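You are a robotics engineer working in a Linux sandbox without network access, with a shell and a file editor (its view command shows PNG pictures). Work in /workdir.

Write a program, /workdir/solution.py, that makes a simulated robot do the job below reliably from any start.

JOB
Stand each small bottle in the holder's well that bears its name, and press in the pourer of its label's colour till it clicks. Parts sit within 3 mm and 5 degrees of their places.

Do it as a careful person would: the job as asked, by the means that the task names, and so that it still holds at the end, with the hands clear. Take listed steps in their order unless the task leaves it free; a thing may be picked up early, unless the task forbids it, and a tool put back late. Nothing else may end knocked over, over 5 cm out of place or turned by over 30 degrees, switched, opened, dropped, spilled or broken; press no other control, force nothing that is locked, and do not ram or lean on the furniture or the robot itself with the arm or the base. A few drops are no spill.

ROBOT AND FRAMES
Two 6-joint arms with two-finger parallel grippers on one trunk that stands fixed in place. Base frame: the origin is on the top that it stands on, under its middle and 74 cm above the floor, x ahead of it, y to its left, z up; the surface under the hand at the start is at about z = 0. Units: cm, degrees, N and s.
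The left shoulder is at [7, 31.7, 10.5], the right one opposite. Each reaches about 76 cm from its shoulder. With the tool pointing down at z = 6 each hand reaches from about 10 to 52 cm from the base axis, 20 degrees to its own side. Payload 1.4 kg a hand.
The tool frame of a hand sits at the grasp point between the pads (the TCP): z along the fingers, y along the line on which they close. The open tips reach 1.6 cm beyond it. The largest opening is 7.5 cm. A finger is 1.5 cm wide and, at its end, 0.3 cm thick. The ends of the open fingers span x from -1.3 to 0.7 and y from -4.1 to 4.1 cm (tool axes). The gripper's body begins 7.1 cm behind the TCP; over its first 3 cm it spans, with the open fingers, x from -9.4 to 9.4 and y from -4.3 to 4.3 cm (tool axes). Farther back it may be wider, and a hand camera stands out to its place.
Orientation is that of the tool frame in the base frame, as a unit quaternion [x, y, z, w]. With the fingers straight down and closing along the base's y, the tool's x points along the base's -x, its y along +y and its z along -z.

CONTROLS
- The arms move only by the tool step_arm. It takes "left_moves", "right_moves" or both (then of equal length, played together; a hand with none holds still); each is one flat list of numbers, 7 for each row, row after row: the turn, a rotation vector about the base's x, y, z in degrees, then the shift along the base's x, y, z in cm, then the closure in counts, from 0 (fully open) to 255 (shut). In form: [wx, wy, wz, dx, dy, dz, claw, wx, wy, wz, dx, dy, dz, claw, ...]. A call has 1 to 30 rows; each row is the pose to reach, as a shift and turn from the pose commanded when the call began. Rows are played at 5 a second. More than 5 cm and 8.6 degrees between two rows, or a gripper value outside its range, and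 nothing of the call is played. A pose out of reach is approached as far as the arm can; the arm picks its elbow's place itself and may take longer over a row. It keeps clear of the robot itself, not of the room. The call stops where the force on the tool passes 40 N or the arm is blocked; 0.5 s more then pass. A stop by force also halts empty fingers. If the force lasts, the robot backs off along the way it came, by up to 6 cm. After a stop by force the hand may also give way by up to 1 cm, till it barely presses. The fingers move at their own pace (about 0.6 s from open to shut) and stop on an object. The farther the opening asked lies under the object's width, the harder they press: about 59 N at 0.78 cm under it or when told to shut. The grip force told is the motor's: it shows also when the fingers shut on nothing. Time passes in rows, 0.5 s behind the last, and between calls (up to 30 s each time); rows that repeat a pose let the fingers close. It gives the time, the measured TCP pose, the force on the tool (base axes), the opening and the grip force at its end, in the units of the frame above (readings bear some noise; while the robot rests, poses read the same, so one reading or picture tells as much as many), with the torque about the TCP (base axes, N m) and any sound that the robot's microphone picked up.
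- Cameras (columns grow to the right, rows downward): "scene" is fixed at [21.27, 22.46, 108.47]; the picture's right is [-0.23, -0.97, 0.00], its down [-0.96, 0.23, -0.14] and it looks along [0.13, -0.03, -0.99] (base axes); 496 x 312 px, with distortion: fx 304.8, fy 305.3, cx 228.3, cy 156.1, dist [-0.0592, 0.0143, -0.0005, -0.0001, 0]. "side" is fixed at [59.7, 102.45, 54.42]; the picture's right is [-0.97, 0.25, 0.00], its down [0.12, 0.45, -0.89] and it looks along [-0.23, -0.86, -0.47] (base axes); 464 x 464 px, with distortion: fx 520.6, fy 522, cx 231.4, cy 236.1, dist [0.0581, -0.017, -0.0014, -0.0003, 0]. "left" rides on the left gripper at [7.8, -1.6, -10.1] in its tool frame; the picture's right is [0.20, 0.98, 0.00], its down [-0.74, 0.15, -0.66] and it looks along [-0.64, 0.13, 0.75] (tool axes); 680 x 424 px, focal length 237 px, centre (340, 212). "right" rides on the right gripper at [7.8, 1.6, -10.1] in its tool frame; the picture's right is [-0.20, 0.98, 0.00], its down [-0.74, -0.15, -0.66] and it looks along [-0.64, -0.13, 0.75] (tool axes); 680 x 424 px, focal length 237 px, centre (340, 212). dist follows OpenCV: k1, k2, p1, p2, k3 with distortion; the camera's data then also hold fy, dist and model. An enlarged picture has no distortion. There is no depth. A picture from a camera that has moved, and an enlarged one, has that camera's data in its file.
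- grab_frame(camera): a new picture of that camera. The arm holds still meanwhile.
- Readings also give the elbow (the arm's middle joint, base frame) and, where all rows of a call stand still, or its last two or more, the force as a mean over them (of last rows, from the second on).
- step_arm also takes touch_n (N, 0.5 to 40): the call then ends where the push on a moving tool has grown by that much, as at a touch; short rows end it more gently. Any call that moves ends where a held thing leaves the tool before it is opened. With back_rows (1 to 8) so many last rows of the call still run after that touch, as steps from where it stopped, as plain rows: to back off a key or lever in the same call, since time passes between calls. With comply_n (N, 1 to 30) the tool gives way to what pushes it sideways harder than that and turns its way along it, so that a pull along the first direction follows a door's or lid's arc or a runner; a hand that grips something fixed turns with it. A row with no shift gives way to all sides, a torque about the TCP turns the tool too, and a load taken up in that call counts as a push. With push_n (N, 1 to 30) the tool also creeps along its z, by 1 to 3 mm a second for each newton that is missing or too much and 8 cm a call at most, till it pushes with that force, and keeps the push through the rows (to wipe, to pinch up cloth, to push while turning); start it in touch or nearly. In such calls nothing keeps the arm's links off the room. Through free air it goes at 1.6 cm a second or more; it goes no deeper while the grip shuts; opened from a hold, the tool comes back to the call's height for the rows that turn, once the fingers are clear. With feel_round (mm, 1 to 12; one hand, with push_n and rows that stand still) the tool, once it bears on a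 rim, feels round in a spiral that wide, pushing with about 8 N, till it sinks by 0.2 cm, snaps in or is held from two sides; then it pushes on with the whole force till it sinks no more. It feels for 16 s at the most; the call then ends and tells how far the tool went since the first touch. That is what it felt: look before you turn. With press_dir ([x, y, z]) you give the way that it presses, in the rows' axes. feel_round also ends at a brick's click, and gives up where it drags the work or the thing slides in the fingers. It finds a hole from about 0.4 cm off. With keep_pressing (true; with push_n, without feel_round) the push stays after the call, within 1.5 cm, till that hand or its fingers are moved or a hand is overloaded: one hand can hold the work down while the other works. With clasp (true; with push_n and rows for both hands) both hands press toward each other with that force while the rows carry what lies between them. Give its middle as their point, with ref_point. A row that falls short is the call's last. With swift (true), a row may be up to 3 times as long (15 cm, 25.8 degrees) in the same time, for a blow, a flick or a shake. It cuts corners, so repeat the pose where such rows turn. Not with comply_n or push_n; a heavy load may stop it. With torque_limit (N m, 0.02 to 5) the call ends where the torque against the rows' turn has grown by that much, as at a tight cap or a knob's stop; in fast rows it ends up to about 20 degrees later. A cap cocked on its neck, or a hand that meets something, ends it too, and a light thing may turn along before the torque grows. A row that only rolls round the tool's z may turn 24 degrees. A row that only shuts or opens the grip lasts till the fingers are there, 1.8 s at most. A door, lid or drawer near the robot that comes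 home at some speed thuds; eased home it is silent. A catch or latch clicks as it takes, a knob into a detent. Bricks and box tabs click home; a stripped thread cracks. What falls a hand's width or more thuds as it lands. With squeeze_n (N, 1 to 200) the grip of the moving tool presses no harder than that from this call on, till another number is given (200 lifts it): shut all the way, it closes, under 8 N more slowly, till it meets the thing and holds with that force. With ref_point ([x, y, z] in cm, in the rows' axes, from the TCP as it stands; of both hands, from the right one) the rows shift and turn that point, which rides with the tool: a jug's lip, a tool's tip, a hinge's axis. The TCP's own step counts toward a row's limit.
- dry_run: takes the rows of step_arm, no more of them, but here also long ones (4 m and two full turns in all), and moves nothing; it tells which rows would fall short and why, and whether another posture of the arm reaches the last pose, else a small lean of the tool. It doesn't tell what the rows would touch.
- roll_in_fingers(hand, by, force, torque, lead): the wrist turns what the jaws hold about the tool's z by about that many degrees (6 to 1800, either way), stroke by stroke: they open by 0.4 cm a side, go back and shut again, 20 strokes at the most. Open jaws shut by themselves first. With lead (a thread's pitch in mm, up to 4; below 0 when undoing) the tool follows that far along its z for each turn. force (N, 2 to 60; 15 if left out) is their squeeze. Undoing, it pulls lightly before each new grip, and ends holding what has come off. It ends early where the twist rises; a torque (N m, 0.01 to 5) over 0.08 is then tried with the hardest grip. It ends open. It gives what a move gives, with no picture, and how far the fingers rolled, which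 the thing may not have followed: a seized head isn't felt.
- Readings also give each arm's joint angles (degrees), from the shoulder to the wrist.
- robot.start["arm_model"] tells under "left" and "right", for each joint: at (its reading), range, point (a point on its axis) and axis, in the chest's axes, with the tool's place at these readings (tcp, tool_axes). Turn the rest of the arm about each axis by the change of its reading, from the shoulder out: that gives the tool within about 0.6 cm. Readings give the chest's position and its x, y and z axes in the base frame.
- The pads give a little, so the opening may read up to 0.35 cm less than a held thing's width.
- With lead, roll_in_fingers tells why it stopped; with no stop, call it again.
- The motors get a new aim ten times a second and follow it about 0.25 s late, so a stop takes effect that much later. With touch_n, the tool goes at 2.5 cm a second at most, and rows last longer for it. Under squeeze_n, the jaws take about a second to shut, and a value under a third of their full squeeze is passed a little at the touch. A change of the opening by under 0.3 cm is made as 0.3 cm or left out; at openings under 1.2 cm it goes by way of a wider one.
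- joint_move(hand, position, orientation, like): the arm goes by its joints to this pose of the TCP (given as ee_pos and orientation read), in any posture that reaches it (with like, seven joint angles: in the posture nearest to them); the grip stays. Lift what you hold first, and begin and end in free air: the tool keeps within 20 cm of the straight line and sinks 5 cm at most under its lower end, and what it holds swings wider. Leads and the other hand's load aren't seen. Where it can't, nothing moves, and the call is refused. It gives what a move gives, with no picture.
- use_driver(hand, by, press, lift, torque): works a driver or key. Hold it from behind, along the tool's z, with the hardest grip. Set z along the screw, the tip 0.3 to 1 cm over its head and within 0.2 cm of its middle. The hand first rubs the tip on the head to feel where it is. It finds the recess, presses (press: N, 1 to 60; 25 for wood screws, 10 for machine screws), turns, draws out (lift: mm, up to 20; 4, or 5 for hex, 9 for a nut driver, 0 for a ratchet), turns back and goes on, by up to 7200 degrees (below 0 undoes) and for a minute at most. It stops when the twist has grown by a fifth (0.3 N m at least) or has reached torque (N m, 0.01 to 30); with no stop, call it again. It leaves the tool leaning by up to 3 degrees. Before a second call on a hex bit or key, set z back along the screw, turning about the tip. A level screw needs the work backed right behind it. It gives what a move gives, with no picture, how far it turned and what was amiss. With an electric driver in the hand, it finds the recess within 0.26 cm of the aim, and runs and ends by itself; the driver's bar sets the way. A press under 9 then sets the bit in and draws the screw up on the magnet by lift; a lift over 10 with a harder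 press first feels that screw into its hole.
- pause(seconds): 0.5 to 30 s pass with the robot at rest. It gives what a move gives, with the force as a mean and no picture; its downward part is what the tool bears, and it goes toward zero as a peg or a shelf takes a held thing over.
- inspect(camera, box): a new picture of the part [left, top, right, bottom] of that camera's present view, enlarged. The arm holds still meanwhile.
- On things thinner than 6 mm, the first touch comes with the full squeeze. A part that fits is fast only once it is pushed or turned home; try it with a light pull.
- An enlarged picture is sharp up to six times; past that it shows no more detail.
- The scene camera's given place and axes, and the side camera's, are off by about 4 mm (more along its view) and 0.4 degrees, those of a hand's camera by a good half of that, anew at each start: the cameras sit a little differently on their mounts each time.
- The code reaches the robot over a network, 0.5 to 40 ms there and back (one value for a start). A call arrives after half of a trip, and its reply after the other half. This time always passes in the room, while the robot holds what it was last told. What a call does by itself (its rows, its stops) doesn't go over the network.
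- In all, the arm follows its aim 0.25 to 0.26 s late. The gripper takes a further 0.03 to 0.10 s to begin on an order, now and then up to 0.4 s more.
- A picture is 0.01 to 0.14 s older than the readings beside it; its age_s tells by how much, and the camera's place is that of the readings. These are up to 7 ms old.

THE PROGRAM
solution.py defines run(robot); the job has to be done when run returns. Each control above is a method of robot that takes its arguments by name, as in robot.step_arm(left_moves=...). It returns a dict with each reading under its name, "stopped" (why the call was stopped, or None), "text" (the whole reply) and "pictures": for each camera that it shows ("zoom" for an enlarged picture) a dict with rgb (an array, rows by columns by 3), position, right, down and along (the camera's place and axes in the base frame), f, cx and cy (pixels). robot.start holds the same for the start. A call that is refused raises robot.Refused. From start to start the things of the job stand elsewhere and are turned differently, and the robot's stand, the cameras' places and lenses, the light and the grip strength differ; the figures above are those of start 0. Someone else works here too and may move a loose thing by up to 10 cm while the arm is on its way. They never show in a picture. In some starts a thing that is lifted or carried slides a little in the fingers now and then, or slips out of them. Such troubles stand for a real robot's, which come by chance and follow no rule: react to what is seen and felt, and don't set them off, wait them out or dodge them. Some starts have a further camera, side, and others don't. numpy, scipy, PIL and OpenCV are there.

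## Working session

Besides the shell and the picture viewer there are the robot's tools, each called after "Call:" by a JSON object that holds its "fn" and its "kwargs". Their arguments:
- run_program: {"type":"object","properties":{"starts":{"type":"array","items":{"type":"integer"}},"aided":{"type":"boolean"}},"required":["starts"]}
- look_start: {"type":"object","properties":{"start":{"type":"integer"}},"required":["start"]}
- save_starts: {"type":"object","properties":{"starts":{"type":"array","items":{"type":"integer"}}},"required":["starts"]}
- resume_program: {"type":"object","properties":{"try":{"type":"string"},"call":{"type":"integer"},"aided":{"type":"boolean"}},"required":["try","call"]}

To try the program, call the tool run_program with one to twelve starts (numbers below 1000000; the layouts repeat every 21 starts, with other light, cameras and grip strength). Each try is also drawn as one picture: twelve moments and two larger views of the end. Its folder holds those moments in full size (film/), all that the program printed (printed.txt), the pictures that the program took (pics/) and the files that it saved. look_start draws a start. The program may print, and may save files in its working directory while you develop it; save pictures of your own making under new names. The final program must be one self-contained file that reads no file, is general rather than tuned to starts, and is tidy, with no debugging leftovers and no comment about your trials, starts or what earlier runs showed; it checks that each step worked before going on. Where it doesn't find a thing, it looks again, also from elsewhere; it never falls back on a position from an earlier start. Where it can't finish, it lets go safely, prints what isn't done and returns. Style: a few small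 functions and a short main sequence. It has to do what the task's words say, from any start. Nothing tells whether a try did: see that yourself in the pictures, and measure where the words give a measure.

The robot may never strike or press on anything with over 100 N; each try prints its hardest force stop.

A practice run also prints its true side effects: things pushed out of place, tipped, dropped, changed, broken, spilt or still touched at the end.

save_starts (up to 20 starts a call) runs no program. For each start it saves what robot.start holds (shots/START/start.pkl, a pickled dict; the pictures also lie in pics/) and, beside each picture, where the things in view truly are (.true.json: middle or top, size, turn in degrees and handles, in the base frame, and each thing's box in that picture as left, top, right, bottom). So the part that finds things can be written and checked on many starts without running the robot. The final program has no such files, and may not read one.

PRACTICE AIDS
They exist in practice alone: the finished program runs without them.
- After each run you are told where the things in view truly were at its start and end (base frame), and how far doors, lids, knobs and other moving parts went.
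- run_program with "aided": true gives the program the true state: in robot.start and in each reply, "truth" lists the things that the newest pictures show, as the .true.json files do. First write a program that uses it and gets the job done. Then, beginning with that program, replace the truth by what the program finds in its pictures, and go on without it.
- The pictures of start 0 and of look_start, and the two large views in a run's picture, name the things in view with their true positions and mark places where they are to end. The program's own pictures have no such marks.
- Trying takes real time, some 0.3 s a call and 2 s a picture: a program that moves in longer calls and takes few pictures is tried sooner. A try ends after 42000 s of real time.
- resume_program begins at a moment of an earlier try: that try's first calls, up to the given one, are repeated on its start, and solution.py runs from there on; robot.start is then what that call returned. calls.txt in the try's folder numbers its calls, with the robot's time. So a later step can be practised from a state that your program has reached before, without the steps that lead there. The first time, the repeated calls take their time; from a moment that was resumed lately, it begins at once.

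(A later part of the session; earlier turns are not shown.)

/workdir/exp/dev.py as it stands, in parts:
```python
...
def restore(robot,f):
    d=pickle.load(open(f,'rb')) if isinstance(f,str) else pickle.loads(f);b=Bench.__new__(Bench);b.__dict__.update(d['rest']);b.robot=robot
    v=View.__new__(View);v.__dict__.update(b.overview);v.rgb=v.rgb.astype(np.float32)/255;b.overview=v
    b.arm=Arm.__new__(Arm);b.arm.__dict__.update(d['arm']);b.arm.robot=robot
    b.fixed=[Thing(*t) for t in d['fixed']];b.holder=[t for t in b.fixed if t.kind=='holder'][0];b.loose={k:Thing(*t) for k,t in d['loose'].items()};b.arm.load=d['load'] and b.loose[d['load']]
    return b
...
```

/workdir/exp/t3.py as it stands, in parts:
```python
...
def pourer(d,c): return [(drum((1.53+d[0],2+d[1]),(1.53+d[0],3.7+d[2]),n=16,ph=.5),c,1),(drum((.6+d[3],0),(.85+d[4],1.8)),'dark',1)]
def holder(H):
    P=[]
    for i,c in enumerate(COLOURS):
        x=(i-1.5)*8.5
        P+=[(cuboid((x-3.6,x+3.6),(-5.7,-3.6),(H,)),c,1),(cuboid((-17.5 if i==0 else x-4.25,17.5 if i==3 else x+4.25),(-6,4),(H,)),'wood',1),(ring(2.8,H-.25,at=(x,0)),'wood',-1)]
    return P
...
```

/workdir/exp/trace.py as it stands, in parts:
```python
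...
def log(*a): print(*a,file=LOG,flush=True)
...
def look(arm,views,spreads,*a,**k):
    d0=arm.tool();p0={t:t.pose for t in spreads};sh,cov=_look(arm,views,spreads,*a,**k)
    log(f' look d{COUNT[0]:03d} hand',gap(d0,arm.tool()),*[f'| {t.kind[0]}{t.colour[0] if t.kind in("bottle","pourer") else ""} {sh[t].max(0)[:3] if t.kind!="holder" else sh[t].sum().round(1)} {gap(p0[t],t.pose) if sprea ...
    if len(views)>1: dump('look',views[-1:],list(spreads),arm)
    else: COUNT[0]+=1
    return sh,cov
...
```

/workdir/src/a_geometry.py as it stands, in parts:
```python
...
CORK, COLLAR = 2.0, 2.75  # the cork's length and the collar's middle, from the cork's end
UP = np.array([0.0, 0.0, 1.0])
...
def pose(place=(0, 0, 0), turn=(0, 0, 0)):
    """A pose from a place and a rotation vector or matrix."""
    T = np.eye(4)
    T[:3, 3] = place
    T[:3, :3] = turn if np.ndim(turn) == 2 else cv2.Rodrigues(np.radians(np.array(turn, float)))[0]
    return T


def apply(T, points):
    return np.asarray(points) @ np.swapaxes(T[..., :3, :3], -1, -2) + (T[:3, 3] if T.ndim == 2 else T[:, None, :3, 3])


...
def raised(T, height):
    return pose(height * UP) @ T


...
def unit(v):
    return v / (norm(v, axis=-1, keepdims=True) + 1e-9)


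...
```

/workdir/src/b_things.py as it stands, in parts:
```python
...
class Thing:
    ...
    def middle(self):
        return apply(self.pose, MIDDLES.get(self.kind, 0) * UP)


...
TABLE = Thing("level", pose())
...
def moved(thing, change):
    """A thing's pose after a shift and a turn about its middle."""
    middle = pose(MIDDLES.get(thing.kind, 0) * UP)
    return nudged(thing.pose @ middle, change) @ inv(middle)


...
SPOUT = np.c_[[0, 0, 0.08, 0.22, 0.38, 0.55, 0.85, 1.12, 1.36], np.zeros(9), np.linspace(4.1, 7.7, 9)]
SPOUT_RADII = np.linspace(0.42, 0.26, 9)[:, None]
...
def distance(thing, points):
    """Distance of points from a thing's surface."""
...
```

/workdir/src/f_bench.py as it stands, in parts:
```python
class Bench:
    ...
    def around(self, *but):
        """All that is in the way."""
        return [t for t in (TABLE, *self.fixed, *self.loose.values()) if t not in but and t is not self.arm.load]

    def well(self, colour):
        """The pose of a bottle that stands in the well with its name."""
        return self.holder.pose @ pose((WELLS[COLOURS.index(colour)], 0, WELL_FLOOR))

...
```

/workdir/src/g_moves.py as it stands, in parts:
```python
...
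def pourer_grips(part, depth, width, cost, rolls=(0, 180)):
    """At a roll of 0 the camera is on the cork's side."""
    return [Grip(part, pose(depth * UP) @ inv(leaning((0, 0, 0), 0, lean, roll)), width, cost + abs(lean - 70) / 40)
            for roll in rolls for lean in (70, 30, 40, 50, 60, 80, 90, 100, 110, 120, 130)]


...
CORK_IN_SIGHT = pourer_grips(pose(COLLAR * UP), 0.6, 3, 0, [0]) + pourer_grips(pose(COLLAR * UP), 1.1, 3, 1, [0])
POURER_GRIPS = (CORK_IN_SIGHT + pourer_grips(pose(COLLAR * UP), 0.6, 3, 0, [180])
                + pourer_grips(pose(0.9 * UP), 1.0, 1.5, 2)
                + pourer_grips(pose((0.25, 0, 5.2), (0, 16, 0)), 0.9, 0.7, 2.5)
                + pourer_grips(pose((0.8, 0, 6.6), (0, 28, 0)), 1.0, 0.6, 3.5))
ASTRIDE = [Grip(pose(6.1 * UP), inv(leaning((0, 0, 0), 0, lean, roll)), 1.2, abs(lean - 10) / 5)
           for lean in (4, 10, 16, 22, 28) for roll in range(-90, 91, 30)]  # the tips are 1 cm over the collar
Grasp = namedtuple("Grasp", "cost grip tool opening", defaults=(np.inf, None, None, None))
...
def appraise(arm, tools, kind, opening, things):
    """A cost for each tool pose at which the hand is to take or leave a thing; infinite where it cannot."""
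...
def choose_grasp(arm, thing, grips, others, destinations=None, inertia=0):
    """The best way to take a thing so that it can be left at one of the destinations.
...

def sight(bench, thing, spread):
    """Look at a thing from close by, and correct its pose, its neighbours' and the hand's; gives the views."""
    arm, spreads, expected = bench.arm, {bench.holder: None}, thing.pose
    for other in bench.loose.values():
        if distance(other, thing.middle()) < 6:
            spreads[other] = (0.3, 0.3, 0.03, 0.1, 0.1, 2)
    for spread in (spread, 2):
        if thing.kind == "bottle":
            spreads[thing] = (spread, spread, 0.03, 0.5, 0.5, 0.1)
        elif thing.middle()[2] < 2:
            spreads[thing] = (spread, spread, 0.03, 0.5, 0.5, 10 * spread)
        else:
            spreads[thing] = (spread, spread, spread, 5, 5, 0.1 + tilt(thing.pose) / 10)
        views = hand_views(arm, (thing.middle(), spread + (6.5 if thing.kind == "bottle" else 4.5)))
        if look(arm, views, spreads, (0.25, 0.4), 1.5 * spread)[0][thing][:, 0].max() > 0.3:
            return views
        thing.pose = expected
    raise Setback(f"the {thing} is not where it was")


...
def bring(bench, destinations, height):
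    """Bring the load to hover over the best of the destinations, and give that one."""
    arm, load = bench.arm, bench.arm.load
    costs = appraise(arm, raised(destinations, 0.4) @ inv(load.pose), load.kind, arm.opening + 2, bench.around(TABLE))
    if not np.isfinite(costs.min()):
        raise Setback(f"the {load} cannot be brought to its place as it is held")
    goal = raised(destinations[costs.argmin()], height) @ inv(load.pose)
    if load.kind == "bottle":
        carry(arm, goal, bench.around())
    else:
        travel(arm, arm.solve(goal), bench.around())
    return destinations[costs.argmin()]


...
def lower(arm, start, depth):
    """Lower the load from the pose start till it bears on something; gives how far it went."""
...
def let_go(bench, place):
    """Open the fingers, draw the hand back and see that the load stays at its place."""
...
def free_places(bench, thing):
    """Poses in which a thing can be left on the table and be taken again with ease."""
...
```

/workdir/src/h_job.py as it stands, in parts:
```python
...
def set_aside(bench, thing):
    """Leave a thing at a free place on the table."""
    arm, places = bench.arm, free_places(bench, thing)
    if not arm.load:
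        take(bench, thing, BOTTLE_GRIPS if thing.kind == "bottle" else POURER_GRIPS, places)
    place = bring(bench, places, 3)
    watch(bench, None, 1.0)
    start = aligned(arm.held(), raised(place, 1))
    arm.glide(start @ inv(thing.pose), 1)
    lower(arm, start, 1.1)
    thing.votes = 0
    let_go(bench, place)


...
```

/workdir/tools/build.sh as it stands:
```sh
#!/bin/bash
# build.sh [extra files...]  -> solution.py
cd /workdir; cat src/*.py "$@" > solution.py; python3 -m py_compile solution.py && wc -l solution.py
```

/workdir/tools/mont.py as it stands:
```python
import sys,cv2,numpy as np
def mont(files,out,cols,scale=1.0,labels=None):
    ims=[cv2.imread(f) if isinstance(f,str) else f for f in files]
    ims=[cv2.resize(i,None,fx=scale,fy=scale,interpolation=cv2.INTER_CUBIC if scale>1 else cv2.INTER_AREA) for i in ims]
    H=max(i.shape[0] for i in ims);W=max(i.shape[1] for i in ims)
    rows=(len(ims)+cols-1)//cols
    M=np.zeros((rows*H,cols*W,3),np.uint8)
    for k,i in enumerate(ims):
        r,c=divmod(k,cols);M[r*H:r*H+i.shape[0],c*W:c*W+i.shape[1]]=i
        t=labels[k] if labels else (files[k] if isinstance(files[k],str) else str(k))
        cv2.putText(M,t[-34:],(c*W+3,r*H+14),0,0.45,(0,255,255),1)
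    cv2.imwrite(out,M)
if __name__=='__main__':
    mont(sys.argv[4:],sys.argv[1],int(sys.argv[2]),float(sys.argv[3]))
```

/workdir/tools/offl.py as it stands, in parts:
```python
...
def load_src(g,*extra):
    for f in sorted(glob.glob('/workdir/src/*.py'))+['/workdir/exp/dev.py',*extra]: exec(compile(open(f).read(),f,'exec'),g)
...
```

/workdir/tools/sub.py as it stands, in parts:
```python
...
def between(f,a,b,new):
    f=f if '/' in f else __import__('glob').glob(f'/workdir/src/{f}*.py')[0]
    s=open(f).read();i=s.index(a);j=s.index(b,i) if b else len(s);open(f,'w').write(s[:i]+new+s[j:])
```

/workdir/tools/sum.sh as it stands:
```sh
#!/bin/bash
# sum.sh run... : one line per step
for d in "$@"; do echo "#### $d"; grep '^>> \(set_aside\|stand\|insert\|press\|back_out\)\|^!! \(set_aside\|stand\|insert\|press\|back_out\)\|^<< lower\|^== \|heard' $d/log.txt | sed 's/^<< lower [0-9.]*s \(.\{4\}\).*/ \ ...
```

View /workdir/v/m.png

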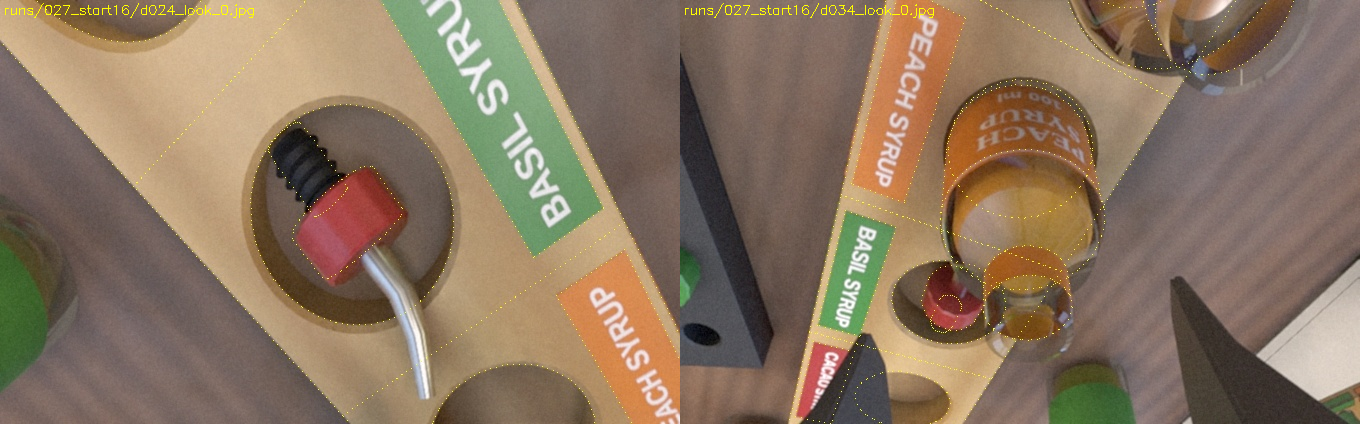

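```bash
cd /workdir; cat > exp/t22.py <<'E'
from tools.offl import *
load_src(globals())
import glob,time
b=restore(None,'runs/027_start16/state105.pkl');arm=b.arm;t=b.loose['pourer','red']
print(inv(b.holder.pose)@t.pose, apply(t.pose,SPOUT)[:,2])
b.loose['bottle','blue'].pose=pose((32.5,4.7,0))
pl=free_places(b,t)
fam={'c.6':pourer_grips(pose(COLLAR * UP), 0.6, 3, 0),'c1.1':pourer_grips(pose(COLLAR * UP), 1.1, 3, 0),
 's5.9':pourer_grips(pose((0.25, 0, 5.2), (0, 16, 0)), 0.9, 0.7, 0),'s5 1.25':pourer_grips(pose((0.25, 0, 5.2), (0, 16, 0)), 1.25, 0.7, 0),
 's6 1':pourer_grips(pose((0.8, 0, 6.6), (0, 28, 0)), 1.0, 0.6, 0),'s6 1.25':pourer_grips(pose((0.8, 0, 6.6), (0, 28, 0)), 1.25, 0.6, 0),
 's4 1':pourer_grips(pose((0,0,4.5)), 1.0, 0.8, 0)}
p0=t.pose;c=pose(b.well('green')[:3,3])
for az in range(0,360,45):
  t.pose=c@pose(turn=az*UP)@inv(c)@p0
  print(az,end=' ')
  for k,G in fam.items():
    g=choose_grasp(arm,t,G,b.around(t,TABLE),pl);print(k,'%.1f'%g.cost,end=' | ')
  print()
E
python3 - < exp/t22.py
```

```text
[[-0.06 -0.26 -0.96  6.89]
 [ 1.   -0.04 -0.05  0.48]
 [-0.02 -0.97  0.26  1.43]
 [ 0.    0.    0.    1.  ]] [2.5  2.61 2.73 2.84 2.95 3.07 3.18 3.29 3.4 ]
0 c.6 inf | c1.1 12.9 | s5.9 inf | s5 1.25 inf | s6 1 inf | s6 1.25 inf | s4 1 inf | 
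45 c.6 inf | c1.1 12.1 | s5.9 inf | s5 1.25 inf | s6 1 inf | s6 1.25 inf | s4 1 inf | 
90 c.6 inf | c1.1 12.0 | s5.9 inf | s5 1.25 inf | s6 1 inf | s6 1.25 inf | s4 1 inf | 
135 c.6 inf | c1.1 12.2 | s5.9 inf | s5 1.25 inf | s6 1 inf | s6 1.25 inf | s4 1 11.3 | 
180 c.6 inf | c1.1 11.1 | s5.9 inf | s5 1.25 inf | s6 1 inf | s6 1.25 inf | s4 1 9.8 | 
225 c.6 inf | c1.1 11.2 | s5.9 inf | s5 1.25 inf | s6 1 inf | s6 1.25 inf | s4 1 9.3 | 
270 c.6 inf | c1.1 11.0 | s5.9 inf | s5 1.25 inf | s6 1 inf | s6 1.25 9.8 | s4 1 9.4 | 
315 c.6 inf | c1.1 11.4 | s5.9 inf | s5 1.25 inf | s6 1 inf | s6 1.25 inf | s4 1 9.9 | 
```

```bash
cd /workdir; cat > exp/e2.py <<'E'
from tools.sub import *
sub('g','''POURER_GRIPS = (CORK_IN_SIGHT + pourer_grips(pose(COLLAR * UP), 0.6, 3, 0, [180])
                + pourer_grips(pose(0.9 * UP), 1.0, 1.5, 2)
                + pourer_grips(pose((0.25, 0, 5.2), (0, 16, 0)), 0.9, 0.7, 2.5)
                + pourer_grips(pose((0.8, 0, 6.6), (0, 28, 0)), 1.0, 0.6, 3.5))
''','''POURER_GRIPS = (CORK_IN_SIGHT + pourer_grips(pose(COLLAR * UP), 0.6, 3, 0, [180])
                + pourer_grips(pose(COLLAR * UP), 1.1, 3, 1, [180]) + pourer_grips(pose(0.9 * UP), 1.0, 1.5, 2)
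                + pourer_grips(pose((0.25, 0, 5.2), (0, 16, 0)), 0.9, 0.7, 2.5)
                + pourer_grips(pose((0.8, 0, 6.6), (0, 28, 0)), 1.0, 0.6, 3.5)
                + pourer_grips(pose((0.8, 0, 6.6), (0, 28, 0)), 1.3, 0.6, 5))
''')
sub('g','''        if look(arm, views, spreads, (0.25, 0.4), 1.5 * spread)[0][thing][:, 0].max() > 0.3:
            return views
''','''        if look(arm, views, spreads, (0.25, 0.4), 1.5 * spread)[0][thing][:, 0].max() > 0.3:
            if thing.kind == "pourer":
                rest_on(bench.holder, thing, views[0])
            return views
''')
sub('g','''def sight(bench''','''def rest_on(holder, pourer, view):
    """A picture tells depth poorly: bring a pourer nearer to the camera till its spout is out of the wood."""
    for _ in range(16):
        if (distance(holder, apply(pourer.pose, SPOUT)) < SPOUT_RADII[:, 0]).any():
            pourer.pose = pose(0.05 * unit(view.pose[:3, 3] - pourer.middle())) @ pourer.pose


def sight(bench''')
sub('g','(spread, spread, spread, 5, 5, 0.1','(spread, spread, spread, 3, 3, 0.1')
sub('g','''    costs = appraise(arm, raised(destinations, 0.4) @ inv(load.pose), load.kind, arm.opening + 2, bench.around(TABLE))
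''','''    costs = appraise(arm, raised(destinations, 0.4) @ inv(load.pose), load.kind, arm.opening + 2, bench.around(TABLE))
    costs += 5 * destinations[:, 2, 3]
''')
sub('h','''    place = bring(bench, places, 3)
''','''    place = bring(bench, np.concatenate([raised(places, drop) for drop in (0, 0.8, 1.6)]), 3)
''')
sub('h','''    lower(arm, start, 1.1)
    thing.votes = 0
    let_go(bench, place)''','''    lower(arm, start, 0.8)
    thing.votes = 0
    let_go(bench, raised(place, places[0, 2, 3] - place[2, 3]))''')
E
python3 - < exp/e2.py; cat > exp/t22.py <<'E'
from tools.offl import *
load_src(globals())
import glob,time
b=restore(None,'runs/027_start16/state105.pkl');arm=b.arm;t=b.loose['pourer','red']
class V: pose=pose((37,-13,25))
rest_on(b.holder,t,V)
print(inv(b.holder.pose)@t.pose, apply(t.pose,SPOUT)[:,2])
b.loose['bottle','blue'].pose=pose((32.5,4.7,0))
pl=free_places(b,t)
fam={'c.6':pourer_grips(pose(COLLAR * UP), 0.6, 3, 0),'c1.1':pourer_grips(pose(COLLAR * UP), 1.1, 3, 0),
 's5.9':pourer_grips(pose((0.25, 0, 5.2), (0, 16, 0)), 0.9, 0.7, 0),
 's6 1':pourer_grips(pose((0.8, 0, 6.6), (0, 28, 0)), 1.0, 0.6, 0),'s6 1.3':pourer_grips(pose((0.8, 0, 6.6), (0, 28, 0)), 1.3, 0.6, 0),
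 's4 1':pourer_grips(pose((0,0,4.5)), 1.0, 0.8, 0)}
p0=t.pose;c=pose(b.well('green')[:3,3])
for az in range(0,360,45):
  t.pose=c@pose(turn=az*UP)@inv(c)@p0
  print(az,end=' ')
  for k,G in fam.items():
    g=choose_grasp(arm,t,G,b.around(t,TABLE),pl);print(k,'%.1f'%g.cost,end=' | ')
  print()
E
python3 - < exp/t22.py
```

```text
[[-0.06 -0.26 -0.96  6.75]
 [ 1.   -0.04 -0.05  0.48]
 [-0.02 -0.97  0.26  2.22]
 [ 0.    0.    0.    1.  ]] [3.28 3.4  3.51 3.63 3.74 3.85 3.96 4.07 4.19]
0 c.6 9.9 | c1.1 9.1 | s5.9 inf | s6 1 9.5 | s6 1.3 6.2 | s4 1 10.0 | 
45 c.6 10.0 | c1.1 8.8 | s5.9 inf | s6 1 9.4 | s6 1.3 6.1 | s4 1 inf | 
90 c.6 10.3 | c1.1 8.8 | s5.9 inf | s6 1 9.2 | s6 1.3 5.9 | s4 1 inf | 
135 c.6 10.6 | c1.1 9.0 | s5.9 inf | s6 1 9.5 | s6 1.3 6.2 | s4 1 11.5 | 
180 c.6 9.9 | c1.1 8.9 | s5.9 11.2 | s6 1 9.5 | s6 1.3 6.2 | s4 1 10.3 | 
225 c.6 9.9 | c1.1 8.8 | s5.9 10.4 | s6 1 9.0 | s6 1.3 5.7 | s4 1 8.9 | 
270 c.6 9.9 | c1.1 8.5 | s5.9 10.3 | s6 1 7.3 | s6 1.3 6.6 | s4 1 8.7 | 
315 c.6 10.2 | c1.1 8.8 | s5.9 10.9 | s6 1 9.1 | s6 1.3 5.8 | s4 1 8.9 | 
```

```bash
cd /workdir; cat > exp/e3.py <<'E'
from tools.sub import *
between('g','def rest_on','def sight(bench','''def rest_on(holder, pourer, view):
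    """A picture tells depth poorly: shift a pourer along the view, and tip it, till it is out of the wood."""
    points, radii = np.r_[SPOUT, [0.6 * UP]], np.r_[SPOUT_RADII[:, 0], 0.7]
    ray = unit(view.pose[:3, 3] - pourer.middle())

    def changed(x):
        return moved(pourer, np.r_[0.3 * x[0] * ray, 4 * np.cross(ray, x[1:])])

    def misses(x):
        return np.r_[x, 20 * np.minimum(distance(holder, apply(changed(x), points)) - radii, 0)]

    pourer.pose = changed(least_squares(misses, np.zeros(4)).x)


''')
E
python3 - < exp/e3.py; python3 - < exp/t22.py
```

```text
[[-0.06 -0.35 -0.94  6.69]
 [ 1.   -0.03 -0.05  0.48]
 [-0.01 -0.94  0.35  1.85]
 [ 0.    0.    0.    1.  ]] [3.27 3.43 3.59 3.74 3.9  4.05 4.2  4.36 4.51]
0 c.6 11.1 | c1.1 9.6 | s5.9 10.9 | s6 1 7.3 | s6 1.3 3.9 | s4 1 9.8 | 
45 c.6 11.2 | c1.1 9.3 | s5.9 inf | s6 1 7.0 | s6 1.3 3.6 | s4 1 inf | 
90 c.6 11.7 | c1.1 9.8 | s5.9 inf | s6 1 6.8 | s6 1.3 3.4 | s4 1 inf | 
135 c.6 inf | c1.1 10.2 | s5.9 inf | s6 1 7.0 | s6 1.3 3.7 | s4 1 11.6 | 
180 c.6 10.0 | c1.1 8.9 | s5.9 10.3 | s6 1 7.4 | s6 1.3 4.0 | s4 1 9.8 | 
225 c.6 9.8 | c1.1 8.8 | s5.9 9.5 | s6 1 6.9 | s6 1.3 3.7 | s4 1 8.1 | 
270 c.6 9.8 | c1.1 8.9 | s5.9 9.3 | s6 1 6.5 | s6 1.3 4.8 | s4 1 7.9 | 
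315 c.6 10.1 | c1.1 9.4 | s5.9 10.3 | s6 1 7.3 | s6 1.3 3.9 | s4 1 8.2 | 
```

```bash
cd /workdir; sed -i 's/1.0, 0.6, 3.5)/1.0, 0.6, 3)/; s/1.3, 0.6, 5))/1.3, 0.6, 8))/' src/g_moves.py; tools/build.sh exp/dev.py exp/trace.py
```

```text
1435 solution.py
```

Call:
{"fn": "run_program", "kwargs": {"starts": [15,1,0,16]}}

```text
start 15: the program ran to its end; ended at 3008 s after 2043 calls; force stops 0; side effects: none; picture: runs/028_start15/film.png
truly, at the start (base frame, cm): spiced rum bottle middle [31.5, 5.8, 5.9], turned 54.0 degrees; peach syrup bottle middle [17.0, -13.3, 5.9], turned 1.0 degrees; basil syrup bottle middle [42.4, -36.7, 5.9], turned 92.0 degrees; cacao syrup bottle middle [52.5, -46.7, 5.9], turned -160.0 degrees; blue pourer middle [51.0, -14.9, 1.5], turned -99.0 degrees; orange pourer middle [14.5, 1.7, 1.5], turned -179.0 degrees; green pourer middle [15.5, -21.9, 1.5], turned 44.0 degrees; red pourer middle [38.1, -1.1, 1.5], turned -162.0 degrees; pourer block middle [31.1, -25.5, 1.4], turned -45.0 degrees; leaflet middle [57.2, 3.2, 13.3], turned -43.0 degrees
truly, at the end (base frame, cm): spiced rum bottle middle [31.0, -7.6, 6.9], turned 34.0 degrees; peach syrup bottle middle [36.9, -13.6, 6.9], turned -37.0 degrees; basil syrup bottle middle [42.9, -19.7, 6.9], turned 91.0 degrees; cacao syrup bottle middle [49.0, -25.7, 6.9], turned -149.0 degrees; blue pourer middle [31.0, -7.5, 14.8], turned 78.0 degrees; orange pourer middle [36.8, -13.6, 14.8], turned 171.0 degrees; green pourer middle [42.9, -19.6, 14.8], turned 102.0 degrees; red pourer middle [49.6, -25.9, 15.9], turned 14.0 degrees; pourer block middle [31.1, -25.5, 1.4], turned -45.0 degrees; leaflet middle [57.2, 3.2, 13.3], turned -43.0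 degrees
Setback: the orange pourer did not go into its bottle.
Setback: the orange pourer did not go into its bottle.
Setback: the red pourer did not go into its bottle.
Setback: the red pourer did not go into its bottle.
Not done: the red pourer has not clicked into its bottle.

start 1: the program ran to its end; ended at 1277 s after 774 calls; force stops 0; side effects: none; picture: runs/028_start1/film.png
truly, at the start (base frame, cm): spiced rum bottle middle [26.5, 12.8, 5.9], turned 95.0 degrees; peach syrup bottle middle [12.1, 6.2, 5.9], turned -68.0 degrees; basil syrup bottle middle [51.5, -9.6, 5.9], turned 152.0 degrees; cacao syrup bottle middle [43.7, -48.4, 5.9], turned 134.0 degrees; blue pourer middle [42.3, -20.3, 5.0], turned 15.0 degrees; orange pourer middle [33.9, 0.8, 1.5], turned 157.0 degrees; green pourer middle [54.5, -47.6, 1.5], turned -156.0 degrees; red pourer middle [34.0, -45.0, 1.5], turned 95.0 degrees; pourer block middle [31.1, -25.5, 1.4], turned -45.0 degrees; leaflet middle [64.2, 0.0, 13.3], turned -43.0 degrees
truly, at the end (base frame, cm): spiced rum bottle middle [31.0, -7.6, 6.9], turned 77.0 degrees; peach syrup bottle middle [36.9, -13.7, 6.9], turned -154.0 degrees; basil syrup bottle middle [42.9, -19.6, 6.9], turned 140.0 degrees; cacao syrup bottle middle [23.0, 4.5, 5.9], turned -120.0 degrees; blue pourer middle [31.1, -7.7, 14.8], turned -23.0 degrees; orange pourer middle [37.0, -13.7, 14.8], turned 33.0 degrees; green pourer middle [43.0, -19.6, 14.8], turned 67.0 degrees; red pourer middle [26.9, -53.2, 1.5], turned 104.0 degrees; pourer block middle [31.1, -25.5, 1.4], turned -45.0 degrees; leaflet middle [64.2, 0.0, 13.3], turned -43.0 degrees
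Setback: the red pourer is not where it was.
Setback: the red bottle cannot be brought to its place as it is held.
Setback: the red bottle cannot be brought to its place as it is held.
Setback: the red bottle cannot be brought to its place as it is held.
Setback: no free way was found.
Setback: no free way was found.
Not done: the red bottle is not in its well.
Not done: the red pourer has not clicked into its bottle.

start 0: the program ran to its end; ended at 1025 s after 640 calls; force stops 0; side effects: none; picture: runs/028_start0/film.png
truly, at the start (base frame, cm): spiced rum bottle middle [64.8, 38.5, 5.9], turned -44.0 degrees; peach syrup bottle middle [23.2, 47.2, 5.9], turned 101.0 degrees; basil syrup bottle middle [15.1, -2.6, 5.9], turned 103.0 degrees; cacao syrup bottle middle [36.1, 12.8, 5.9], turned -69.0 degrees; blue pourer middle [47.0, 20.4, 1.5], turned 143.0 degrees; orange pourer middle [57.6, 44.7, 1.5], turned 96.0 degrees; green pourer middle [53.9, 42.4, 1.4], turned -153.0 degrees; red pourer middle [44.9, 26.0, 1.5], turned -15.0 degrees; pourer block middle [24.0, 32.5, 1.4], turned -135.0 degrees; leaflet middle [56.0, 5.7, 13.3], turned -138.0 degrees
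truly, at the end (base frame, cm): spiced rum bottle middle [41.9, 32.7, 6.9], turned -56.0 degrees; peach syrup bottle middle [35.8, 26.7, 6.9], turned 92.0 degrees; basil syrup bottle middle [29.9, 20.7, 6.9], turned -140.0 degrees; cacao syrup bottle middle [23.9, 14.7, 6.9], turned -129.0 degrees; blue pourer middle [42.0, 32.7, 14.8], turned 6.0 degrees; orange pourer middle [35.9, 26.7, 14.8], turned -11.0 degrees; green pourer middle [29.9, 20.7, 14.8], turned -31.0 degrees; red pourer middle [23.9, 14.7, 14.8], turned -48.0 degrees; pourer block middle [24.0, 32.5, 1.4], turned -135.0 degrees; leaflet middle [56.0, 5.7, 13.3], turned -138.0 degrees
Setback: the arm was stopped: stopped in row 26 (left hand): the held thing left the tool; the commanded pose is now the measured one.
Setback: a pose is out of reach.
Setback: there is no free place on the table.
Setback: the arm was stopped: stopped in row 9 (left hand): the held thing left the tool; the commanded pose is now the measured one.

start 16: the program ran to its end; ended at 1263 s after 799 calls; force stops 0; side effects: none; picture: runs/028_start16/film.png
truly, at the start (base frame, cm): spiced rum bottle middle [32.5, 4.7, 5.9], turned 33.0 degrees; peach syrup bottle middle [9.7, -10.0, 5.9], turned -39.0 degrees; basil syrup bottle middle [51.6, -12.0, 5.9], turned 25.0 degrees; cacao syrup bottle middle [48.2, -35.7, 5.9], turned -74.0 degrees; blue pourer middle [45.5, -5.6, 1.5], turned -20.0 degrees; orange pourer middle [18.9, 10.0, 1.5], turned 113.0 degrees; green pourer middle [32.4, -27.0, 4.8], turned -147.0 degrees; red pourer middle [38.6, -15.1, 3.0], turned 47.0 degrees; pourer block middle [30.1, -25.8, 1.4], turned -27.0 degrees; leaflet middle [53.8, 11.1, 13.3],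 turned -42.0 degrees
truly, at the end (base frame, cm): spiced rum bottle middle [27.4, -4.1, 6.9], turned 32.0 degrees; peach syrup bottle middle [33.4, -10.1, 6.9], turned -121.0 degrees; basil syrup bottle middle [39.4, -16.1, 6.9], turned -6.0 degrees; cacao syrup bottle middle [45.4, -22.1, 6.9], turned -65.0 degrees; blue pourer middle [5.5, -17.0, 1.4], turned 79.0 degrees; orange pourer middle [33.4, -10.1, 14.8], turned 81.0 degrees; green pourer middle [39.4, -16.2, 14.8], turned -118.0 degrees; red pourer middle [46.0, -22.1, 15.8], turned 61.0 degrees; pourer block middle [31.0, -26.8, 1.4], turned -27.0 degrees; leaflet middle [53.8, 11.1, 13.3], turned -42.0 degrees
Setback: the fingers missed the blue pourer.
Setback: the blue pourer is not where it was.
Setback: the fingers missed the blue pourer.
Not done: the blue pourer has not clicked into its bottle.
Not done: the red pourer has not clicked into its bottle.
```

```bash
cd /workdir; tools/sum.sh runs/028_*
```

```text
#### runs/028_start0
 [survey 34s] | set_aside blueP 'thud', 'stopped in row 26 (left hand)': 'the held thing left the tool; the commanded pose is now the measure !!the arm was stopped: stopped in row 26 (left hand): the held thing left the tool; the commanded pose is now | back_out [survey 29s] | set_aside blueP 0.94 | set_aside orangeP !!a pose is out of reach | back_out | set_aside orangeP 1.16 [survey 27s] | set_aside redP !!there is no free place on the table | back_out [survey 27s] | set_aside redP !!the arm was stopped: stopped in row 9 (left hand): the held thing left the tool; the commanded pose is now  | back_out [survey 25s] | stand blueB 3.06 | stand orangeB 3.10 | stand greenB 3.07 | stand redB 3.10 | insert blueP 2.30 | press blueP 'snap' | insert orangeP 2.19 | press orangeP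 'snap' | insert greenP 2.14 | press greenP 'snap' | insert redP 1.21 | press redP 'snap'== end 873s 640 calls
#### runs/028_start1
 [survey 35s] | set_aside blueP 0.83 | set_aside orangeP 0.82 | set_aside greenP 0.94 | set_aside redP !!the redP is not where it was | back_out [survey 26s] | stand blueB 3.06 | stand orangeB 3.01 | stand greenB 3.00 | stand redB !!the redB cannot be brought to its place as it is held | back_out | set_aside redB !!no free way was found | set_aside redB !!no free way was found 6.68 [survey 24s] | stand redB !!the redB cannot be brought to its place as it is held | back_out | set_aside redB !!no free way was found | set_aside redB !!no free way was found 6.54 [survey 22s] | stand redB !!the redB cannot be brought to its place as it is held | back_out | set_aside redB 0.82 [survey 24s] | stand redB !!no free way was found | back_out | set_aside redB 0.78 [survey 29s] | stand redB !!no free way was found | back_out | set_aside redB 0.76 [survey 28s] | insert blueP 2.23 | press blueP 'snap' | insert orangeP 2.25 | set_aside orangeP 0.79 | insert orangeP 1.06 1.57 | press orangeP 'snap' | insert greenP 0.31 0.31 1.12 | press greenP 'snap'== end 1128s 774 calls
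#### runs/028_start15
 [survey 32s] | set_aside blueP 1.01 | set_aside redP 0.81 | stand blueB 3.10 | stand orangeB 3.12 | stand greenB 2.96 | stand redB 3.05 | insert blueP 1.82 | press blueP 'snap' | insert orangeP 2.30 | set_aside orangeP 0.02 | insert orangeP -0.6 0.27 -0.6 -0.6 0.02 !!the orangeP did not go into itsB | back_out | set_aside orangeP -0.7 !!the orangeP is not where it was [survey 22s] | insert orangeP 0.24 0.21 -0.4 -0.4 0.79 !!the orangeP did not go into itsB | back_out | set_aside orangeP 0.28 !!the orangeP is not where it was [survey 23s] | insert orangeP 0.04 -0.4 1.60 | press orangeP 'snap' | insert greenP 0.32 0.39 2.20 | press greenP 'snap' | insert redP -0.9 -1.2 -1.0 -1.7 -0.9 !!the redP did not go into itsB | back_out | set_aside redP -0.7 [survey 21s] | insert redP -0.3 -0.4 0.72 -0.3 -0.4 !!the redP did not go into itsB | back_out | set_aside redP 0.98 [survey 18s] | insert redP -0.3 0.30 0.03 -0.3 1.21 | press redP !!there is no way to reach the redP== end 2652s 2043 calls
#### runs/028_start16
 [survey 34s] | set_aside blueP 0.94 | set_aside redP 0.80 | stand blueB 3.02 | stand orangeB 3.04 | stand greenB 3.02 | stand redB 2.97 | insert blueP 0.06 0.16 -0.0 0.32 1.68 | insert blueP !!the fingers missed the blueP | back_out [survey 24s] | set_aside blueP 0.68 | insert blueP 0.07 0.15 0.01 0.05 1.59 | insert blueP !!the blueP is not where it was | back_out [survey 28s] | set_aside blueP !!there is no way to reach the blueP | insert blueP !!there is no way to reach the blueP | insert orangeP 1.19 | set_aside blueP !!there is no way to reach the blueP | insert blueP !!there is no way to reach the blueP | press orangeP 'snap' | set_aside blueP !!there is no way to reach the blueP | insert blueP !!there is no way to reach the blueP | insert greenP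 2.29 | set_aside blueP 0.59 | insert blueP !!the fingers missed the blueP | back_out | back_out [survey 28s] | press greenP 'snap' | insert redP 1.19 | press redP !!there is no way to reach the redP== end 1130s 799 calls
```

```bash
cd /workdir; cat > tools/seg.sh <<'E'
#!/bin/bash
# seg.sh run 'start pattern' nth lines
n=$(grep -n "^>> $2" $1/log.txt | sed -n "${3:-1}p" | cut -d: -f1)
tail -n +$n $1/log.txt | grep -v '^saved\|^<< [a-z_]* [0-9.]*s $' | head -${4:-60} | sed 's/ aim-q \[[^]]*\]//; s/  */ /g; s/\[ /[/g' | cut -c1-${5:-200}
E
chmod +x tools/seg.sh; tools/seg.sh runs/028_start15 'insert orange' 1 110
```

```text
>> insert orange pourer
>> take orange pourer
>> reach_for orange pourer
294 t=443.1 n5 held [30.39 -8.85 22.2 ] F [-1.53 -1.39 -1.93] op 5.24 
295 t=446.6 n13 held [15. 0.6 8.01] F [0.7 0.2 0.2] op 5.24 
 look d061 hand [0.12 -0.22 -0.31 0.19 -0.61 -0.11] | h 2.3 | po [0.88 0.96] [-0.04 -0.06 0.02 -0.24 -0. -1.38] | pr [0.18 0.68] 
298 t=448.5 n5 held [15.3 0.44 7.57] F [0.32 -0.28 0.72] op 5.24 
299 t=450.2 n6 held [14.95 0.74 4.49] F [0.2 -0.8 0. ] op 5.24 
 look d062 hand [0.02 -0.13 0.01 0.18 -0.04 0.12] | h 2.4 | po [0.85 0.85] [0.03 -0.04 0.01 -0.05 -0.04 -0.07] | pr [0.29 0.64] 
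302 t=452.7 n9 held [14.95 0.06 1.99] F [0.1 0.6 1.5] op 5.24 
<< reach_for 9.2s (3, 0.25)
303 t=454.4 n5 held [14.97 0.05 1.96] F [-0.4 -0.04 2.35] op 2.83 
304 t=456.8 n9 held [15.04 -2.72 5.17] F [0.2 1.2 -0.8] op 2.83 
>> bring
305 t=461.6 n21 held [37.1 -14.19 15.65] F [0.9 -0.1 1.1] op 2.83 
>> line_up orange bottle
 look d063 hand [-0.09 0.22 -0.12 0.16 0.08 0. ] | h 0.0 | po [0.24 0.87] [0.08 -0.15 0.02 0.33 -0.61 -1.69] | bo [0. 0. 0.85] [0.01 -0.03 0. -0.01 -0.01 0. ]
308 t=463.7 n7 held [37.32 -14.13 12.94] F [0.3 0.8 -0.1] op 2.83 
309 t=465.7 n7 held [37.32 -14.1 13.01] F [1.4 1. 0. ] op 2.83 
310 t=467.6 n7 held [37.37 -14.21 13.34] F [1.3 1.6 2. ] op 2.83 
311 t=469.5 n7 held [37.29 -14.11 13.13] F [0.1 -0.7 0.7] op 2.83 
312 t=471.4 n7 held [37.44 -14.15 13.08] F [-0.8 0.4 0.5] op 2.83 
 look d064 hand [0.02 -0.09 0.17 0.04 0.05 -0.01] | h 0.0 | po [0.18 0.94] [-0.02 0.01 0.03 -0.01 0.05 0.31] | bo [0.15 0. 0.73] [0. 0.01 -0. -0.03 -0.02 0. ]
315 t=473.7 n8 held [37.43 -14.09 13.31] F [0.6 0. 0.9] op 2.83 
316 t=475.6 n7 held [37.2 -14.11 13. ] F [-1.3 0.5 0.3] op 2.83 
317 t=477.7 n8 held [37.17 -14.02 13.04] F [0.5 0.2 1. ] op 2.83 
318 t=479.6 n7 held [37.58 -14.21 13.41] F [0. 0.8 0.8] op 2.83 
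 look d065 hand [0.02 0.01 -0.02 0.07 0.05 -0. ] | h 0.0 | po [0.18 0.84] [0. -0.02 -0.01 0.08 0.27 -0.14] | bo [0.05 0.03 0.73] [0. -0. 0. -0.02 -0.02 0. ]
321 t=481.8 n7 held [37.41 -14.11 13.21] F [-0.4 0.5 -0.6] op 2.83 
322 t=483.7 n7 held [37.26 -14.05 13.12] F [-0.1 0. 1.3] op 2.83 
323 t=485.6 n7 held [37.29 -14.07 13.13] F [0.1 0.2 0.8] op 2.83 
324 t=487.5 n7 held [37.36 -14.08 13.19] F [-0.2 0.5 0.5] op 2.83 
 look d066 hand [0.13 0.02 0.02 -0.31 0.14 -0.01] | h 0.0 | po [0.21 0.84] [-0.01 0.01 0.02 -0.09 0.34 0.14] | bo [0.05 0.14 0.73] [-0.01 0.01 -0. 0.11 -0.07 0. ]
327 t=489.8 n8 held [37.39 -14.14 13.17] F [2.6 0.9 0.2] op 2.83 
328 t=491.7 n7 held [37.21 -14.08 13.07] F [0.8 0.1 -0.2] op 2.83 
329 t=493.6 n7 held [37.33 -14.11 13.21] F [0.5 -0.4 0.1] op 2.83 
 look d067 hand [-0.02 0.04 -0.03 0.1 0.19 -0.01] | h 0.0 | po [0.23 0.84] [0. 0.01 -0.01 -0.01 0.1 0.28] | bo [0.1 0.18 0.73] [0.01 -0.01 0. -0.03 -0.06 0. ]
>> lower
332 t=495.8 n7 held [37.42 -14.11 12.91] F [0.4 0.7 -0.2] op 2.83 
333 t=498.1 n9 held [37.33 -14.1 12.3 ] F [0. -1.2 1.4] op 2.83 
334 t=500.0 n7 held [37.34 -14.03 11.96] F [-0.5 0. 1.7] op 2.83 
335 t=501.9 n7 held [37.36 -14.06 11.71] F [0. -0.4 0.9] op 2.83 
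336 t=504.0 n7 held [37.39 -14.16 11.33] F [-0.4 -0.4 0.5] op 2.83 
337 t=506.1 n8 held [37.4 -14.08 10.89] F [0.4 -1.2 1.2] op 2.83 
<< lower 11.6s 2.305487252872755
>> let_go
338 t=507.2 n3 held [37.46 -14.19 10.96] F [0.53 -0.09 0.76] op 2.83 
339 t=509.0 n5 held [37.16 -14.43 13.85] F [0.5 0.21 -0.32] op 5.05 
340 t=511.1 n8 held [33.38 -18.98 15.04] F [1.6 2.2 -1.6] op 5.05 
 look d068 hand [-0.07 -0. 0.03 0.55 -0.03 0.08] | h 0.6 | bo [0.46 0.22 0.69] | po [0.95 0.48] [1.11 0.97 0.55 3.7 -3.78 0. ]
>> set_aside orange pourer
>> take orange pourer
>> reach_for orange pourer
343 t=513.6 n5 held [33.32 -18.99 15.1 ] F [0.29 0.96 -1.61] op 5.05 
344 t=515.4 n6 held [32.83 -16.81 15.84] F [0.5 -0.8 -0.7] op 5.05 
 look d069 hand [-0.03 0.22 0.04 -0.07 -0.07 0.36] | h 1.3 | bo [0.47 0.46 0.94] | po [1. 0.41] [0.67 -0.2 -0.04 -1.37 2.5 0.01]
347 t=517.5 n5 held [32.77 -16.82 15.85] F [0.78 -0.75 -1.42] op 5.05 
348 t=519.6 n8 held [36.1 -14.79 14.44] F [-1.3 -1.1 -1.4] op 5.05 
349 t=521.7 n8 held [36.24 -14.28 15.16] F [1.1 0.4 -0.6] op 5.05 
350 t=523.8 n8 held [36.27 -14.56 15.41] F [0.5 0.1 -1.8] op 5.05 
 look d070 hand [-0.05 -0.06 -0.09 -0.11 0.19 -0.1 ] | h 2.2 | bo [0.45 0.47 1. ] | po [0.78 0.29] [-0.38 -0.35 -0.01 -0.01 -1.29 -0. ]
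353 t=526.1 n8 held [36.05 -14.86 15.81] F [1.4 0.4 1.2] op 5.05 
354 t=528.0 n7 held [35.89 -14.9 14.89] F [0.2 -0.7 1.3] op 5.05 
355 t=531.0 n12 held [37.94 -14.32 14.1 ] F [0.2 -0.2 1.3] op 5.05 
356 t=533.1 n8 held [38.02 -13.92 14.31] F [-0.7 -0.1 1. ] op 5.05 
<< reach_for 13.4s (3, 0.0)
357 t=534.8 n5 held [37.92 -13.78 14.29] F [-0.06 0.3 0.96] op 2.81 
358 t=537.1 n9 held [38.65 -13.43 15.46] F [0.6 0. -1.8] op 2.81 
>> bring
359 t=542.4 n22 held [9.99 -11.31 4.83] F [-0.3 -0.4 0.4] op 2.81 
 look d071 hand [0.1 -0.2 -0.18 -0.21 -0.35 0.08] | h 3.9 | po [0.87 0.94] [0.91 -0.09 -1.35 0.23 4.72 -0.45]
362 t=544.9 n9 held [9.92 -11.62 2.59] F [1.9 1.5 5.1] op 2.81 
>> lower
363 t=546.8 n7 held [9.97 -11.57 2.53] F [0.9 0.5 6.6] op 2.81 
364 t=548.7 n7 held [9.99 -11.54 2.48] F [0. 0.5 8.7] op 2.81 
<< lower 3.0s 0.02281900234656309
>> let_go
365 t=550.0 n4 held [10.03 -11.64 2.59] F [0.53 -0.1 2.77] op 2.81 
366 t=551.7 n5 held [10.09 -8.16 2. ] F [-1.12 0.82 2.43] op 5.0 
367 t=553.8 n8 held [10.99 -6.66 7.22] F [-0.8 -0.9 -1.5] op 5.02 
 look d072 hand [-0.16 0.02 -0.14 0.14 -0.06 0.03] | h 3.7 | po [0. 0.] [0. 0. 0. 0. 0. 0.]
 look d073 hand [0.01 -0.04 -0.09 0.07 -0.26 0.02] | h 3.6 | po [0.88 1. ] [-3.5 0.61 0.01 -0.25 0.04 -0.32]
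>> insert orange pourer
>> take orange pourer
>> reach_for orange pourer
372 t=556.9 n5 held [10.88 -6.75 7.05] F [-0.82 -0.85 -1. ] op 3.62 
373 t=558.7 n6 held [9.9 -5.9 7.93] F [-1.4 -1.9 -0.7] op 3.62 
 look d074 hand [0.04 -0.21 -0.31 0.23 -0.72 0.08] | h 2.6 | po [1. 1.] [-0.02 0.06 -0. 0.25 -0.04 -0.24]
376 t=560.7 n5 held [10.09 -5.87 8.01] F [-0.99 -2.29 -0.55] op 3.62 
377 t=562.6 n7 held [8.57 -6.66 4.36] F [2.7 2. -0.1] op 3.62 
378 t=564.7 n8 held [8.41 -7.05 4.49] F [0.9 1.7 -1.1] op 3.62 
 look d075 hand [0.17 -0.09 -0.13 0.05 0.04 -0.06] | h 2.0 | po [0.86 1. ] [0.07 -0.05 0.01 -0.15 0.04 0.39]
381 t=566.9 n8 held [8.53 -6.78 4.43] F [1. 1.1 0.2] op 3.62 
382 t=568.9 n7 held [8.57 -6.81 4.68] F [0.8 2.1 0.1] op 3.62 
383 t=570.8 n7 held [8.53 -6.98 4.68] F [1.3 1.9 -0.5] op 3.62 
384 t=573.1 n9 held [8.32 -7.34 3.89] F [-0.2 -0.7 0.5] op 3.62 
385 t=575.2 n8 held [8.13 -7.04 3.84] F [0.4 0.7 -0.5] op 3.62 
386 t=577.3 n8 held [8.17 -7.14 4.09] F [1. 1.5 -0.3] op 3.62 
387 t=579.4 n8 held [7.94 -7.57 3.09] F [0.4 2.2 -0.6] op 3.62 
388 t=581.3 n7 held [7.95 -7.33 3.25] F [0.5 0.6 -0.7] op 3.62 
389 t=582.7 n9 held [7.94 -7.34 3.22] F [0.1 0.3 0.6] op 3.62 {'right hand out of reach, approached as far as the arm can': "row 4 (row 4: the arm would meet the robot's body; short by 0.5 cm and 1.0 
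390 t=584.4 n7 held [7.94 -7.34 3.22] F [0.3 0. 0.5] op 3.62 {'right hand out of reach, approached as far as the arm can': "row 6 (row 6: the arm would meet the robot's body; short by 0.4 cm and 1.0 d
391 t=586.3 n7 held [7.93 -7.34 3.22] F [-0.2 0. 0.2] op 3.62 
392 t=588.2 n7 held [7.91 -7.35 3.22] F [0.1 0.3 -0.8] op 3.62 
<< reach_for 17.9s (3, 1.0)
393 t=589.9 n5 held [7.84 -7.32 3.26] F [0.25 0.15 0.22] op 2.73 
394 t=592.5 n10 held [6.71 -9.89 7.05] F [0.7 0.1 -2.2] op 2.73 
>> bring
395 t=598.3 n24 held [38.9 -14.16 16.5 ] F [-0.2 0.8 1.4] op 2.73 
>> line_up orange bottle
```

```bash
cd /workdir; cd runs/028_start15; python3 ../../tools/mont.py ../../v/m.png 3 0.75 d063_look_0.jpg d067_look_0.jpg d068_look_0.jpg d069_look_0.jpg d070_look_0.jpg d071_look_0.jpg
```

```text
(no output)
```

View /workdir/v/m.png

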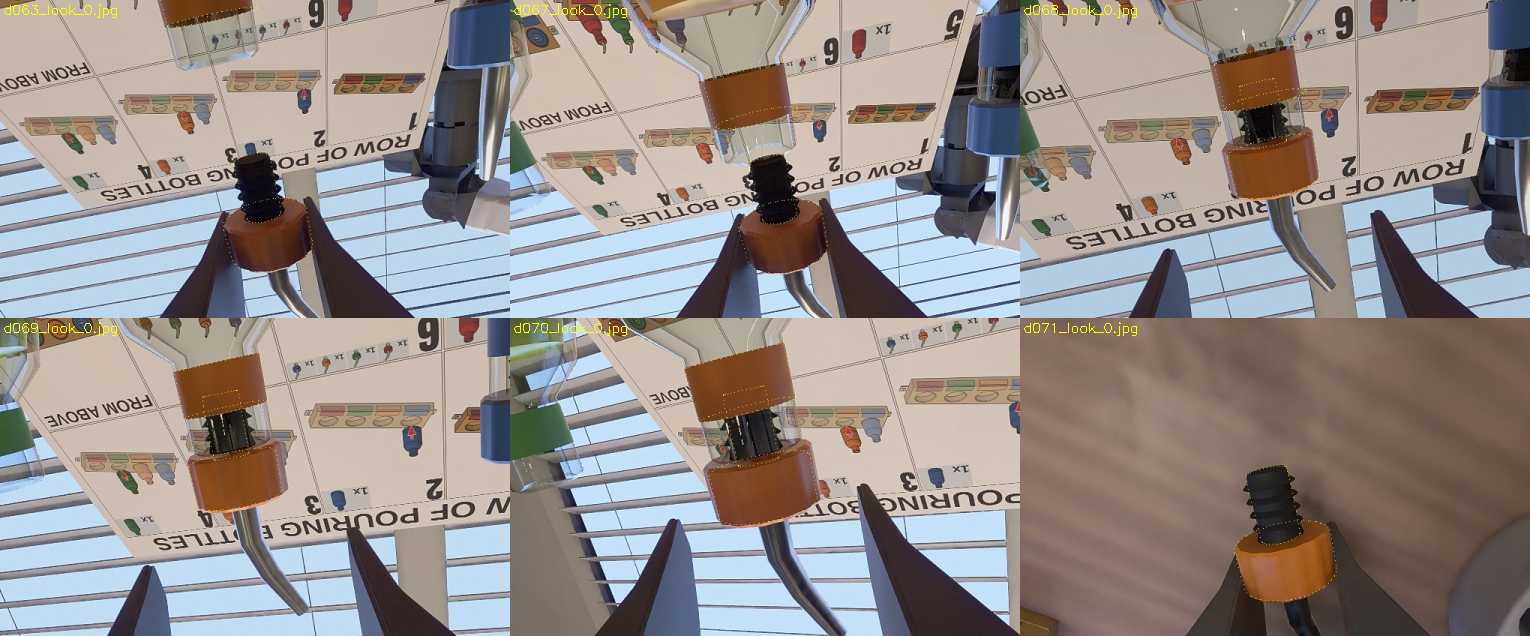

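```bash
cd /workdir; python3 - <<'E'
import cv2,numpy as np
a=cv2.imread('runs/028_start15/d068_look_0.jpg')[40:300,200:480];b=cv2.imread('runs/028_start15/d067_look_0.jpg')[130:390,210:490]
cv2.imwrite('v/m.png',cv2.resize(np.hstack([a,b]),None,fx=2.6,fy=2.6,interpolation=cv2.INTER_CUBIC))
E
```

```text
(no output)
```

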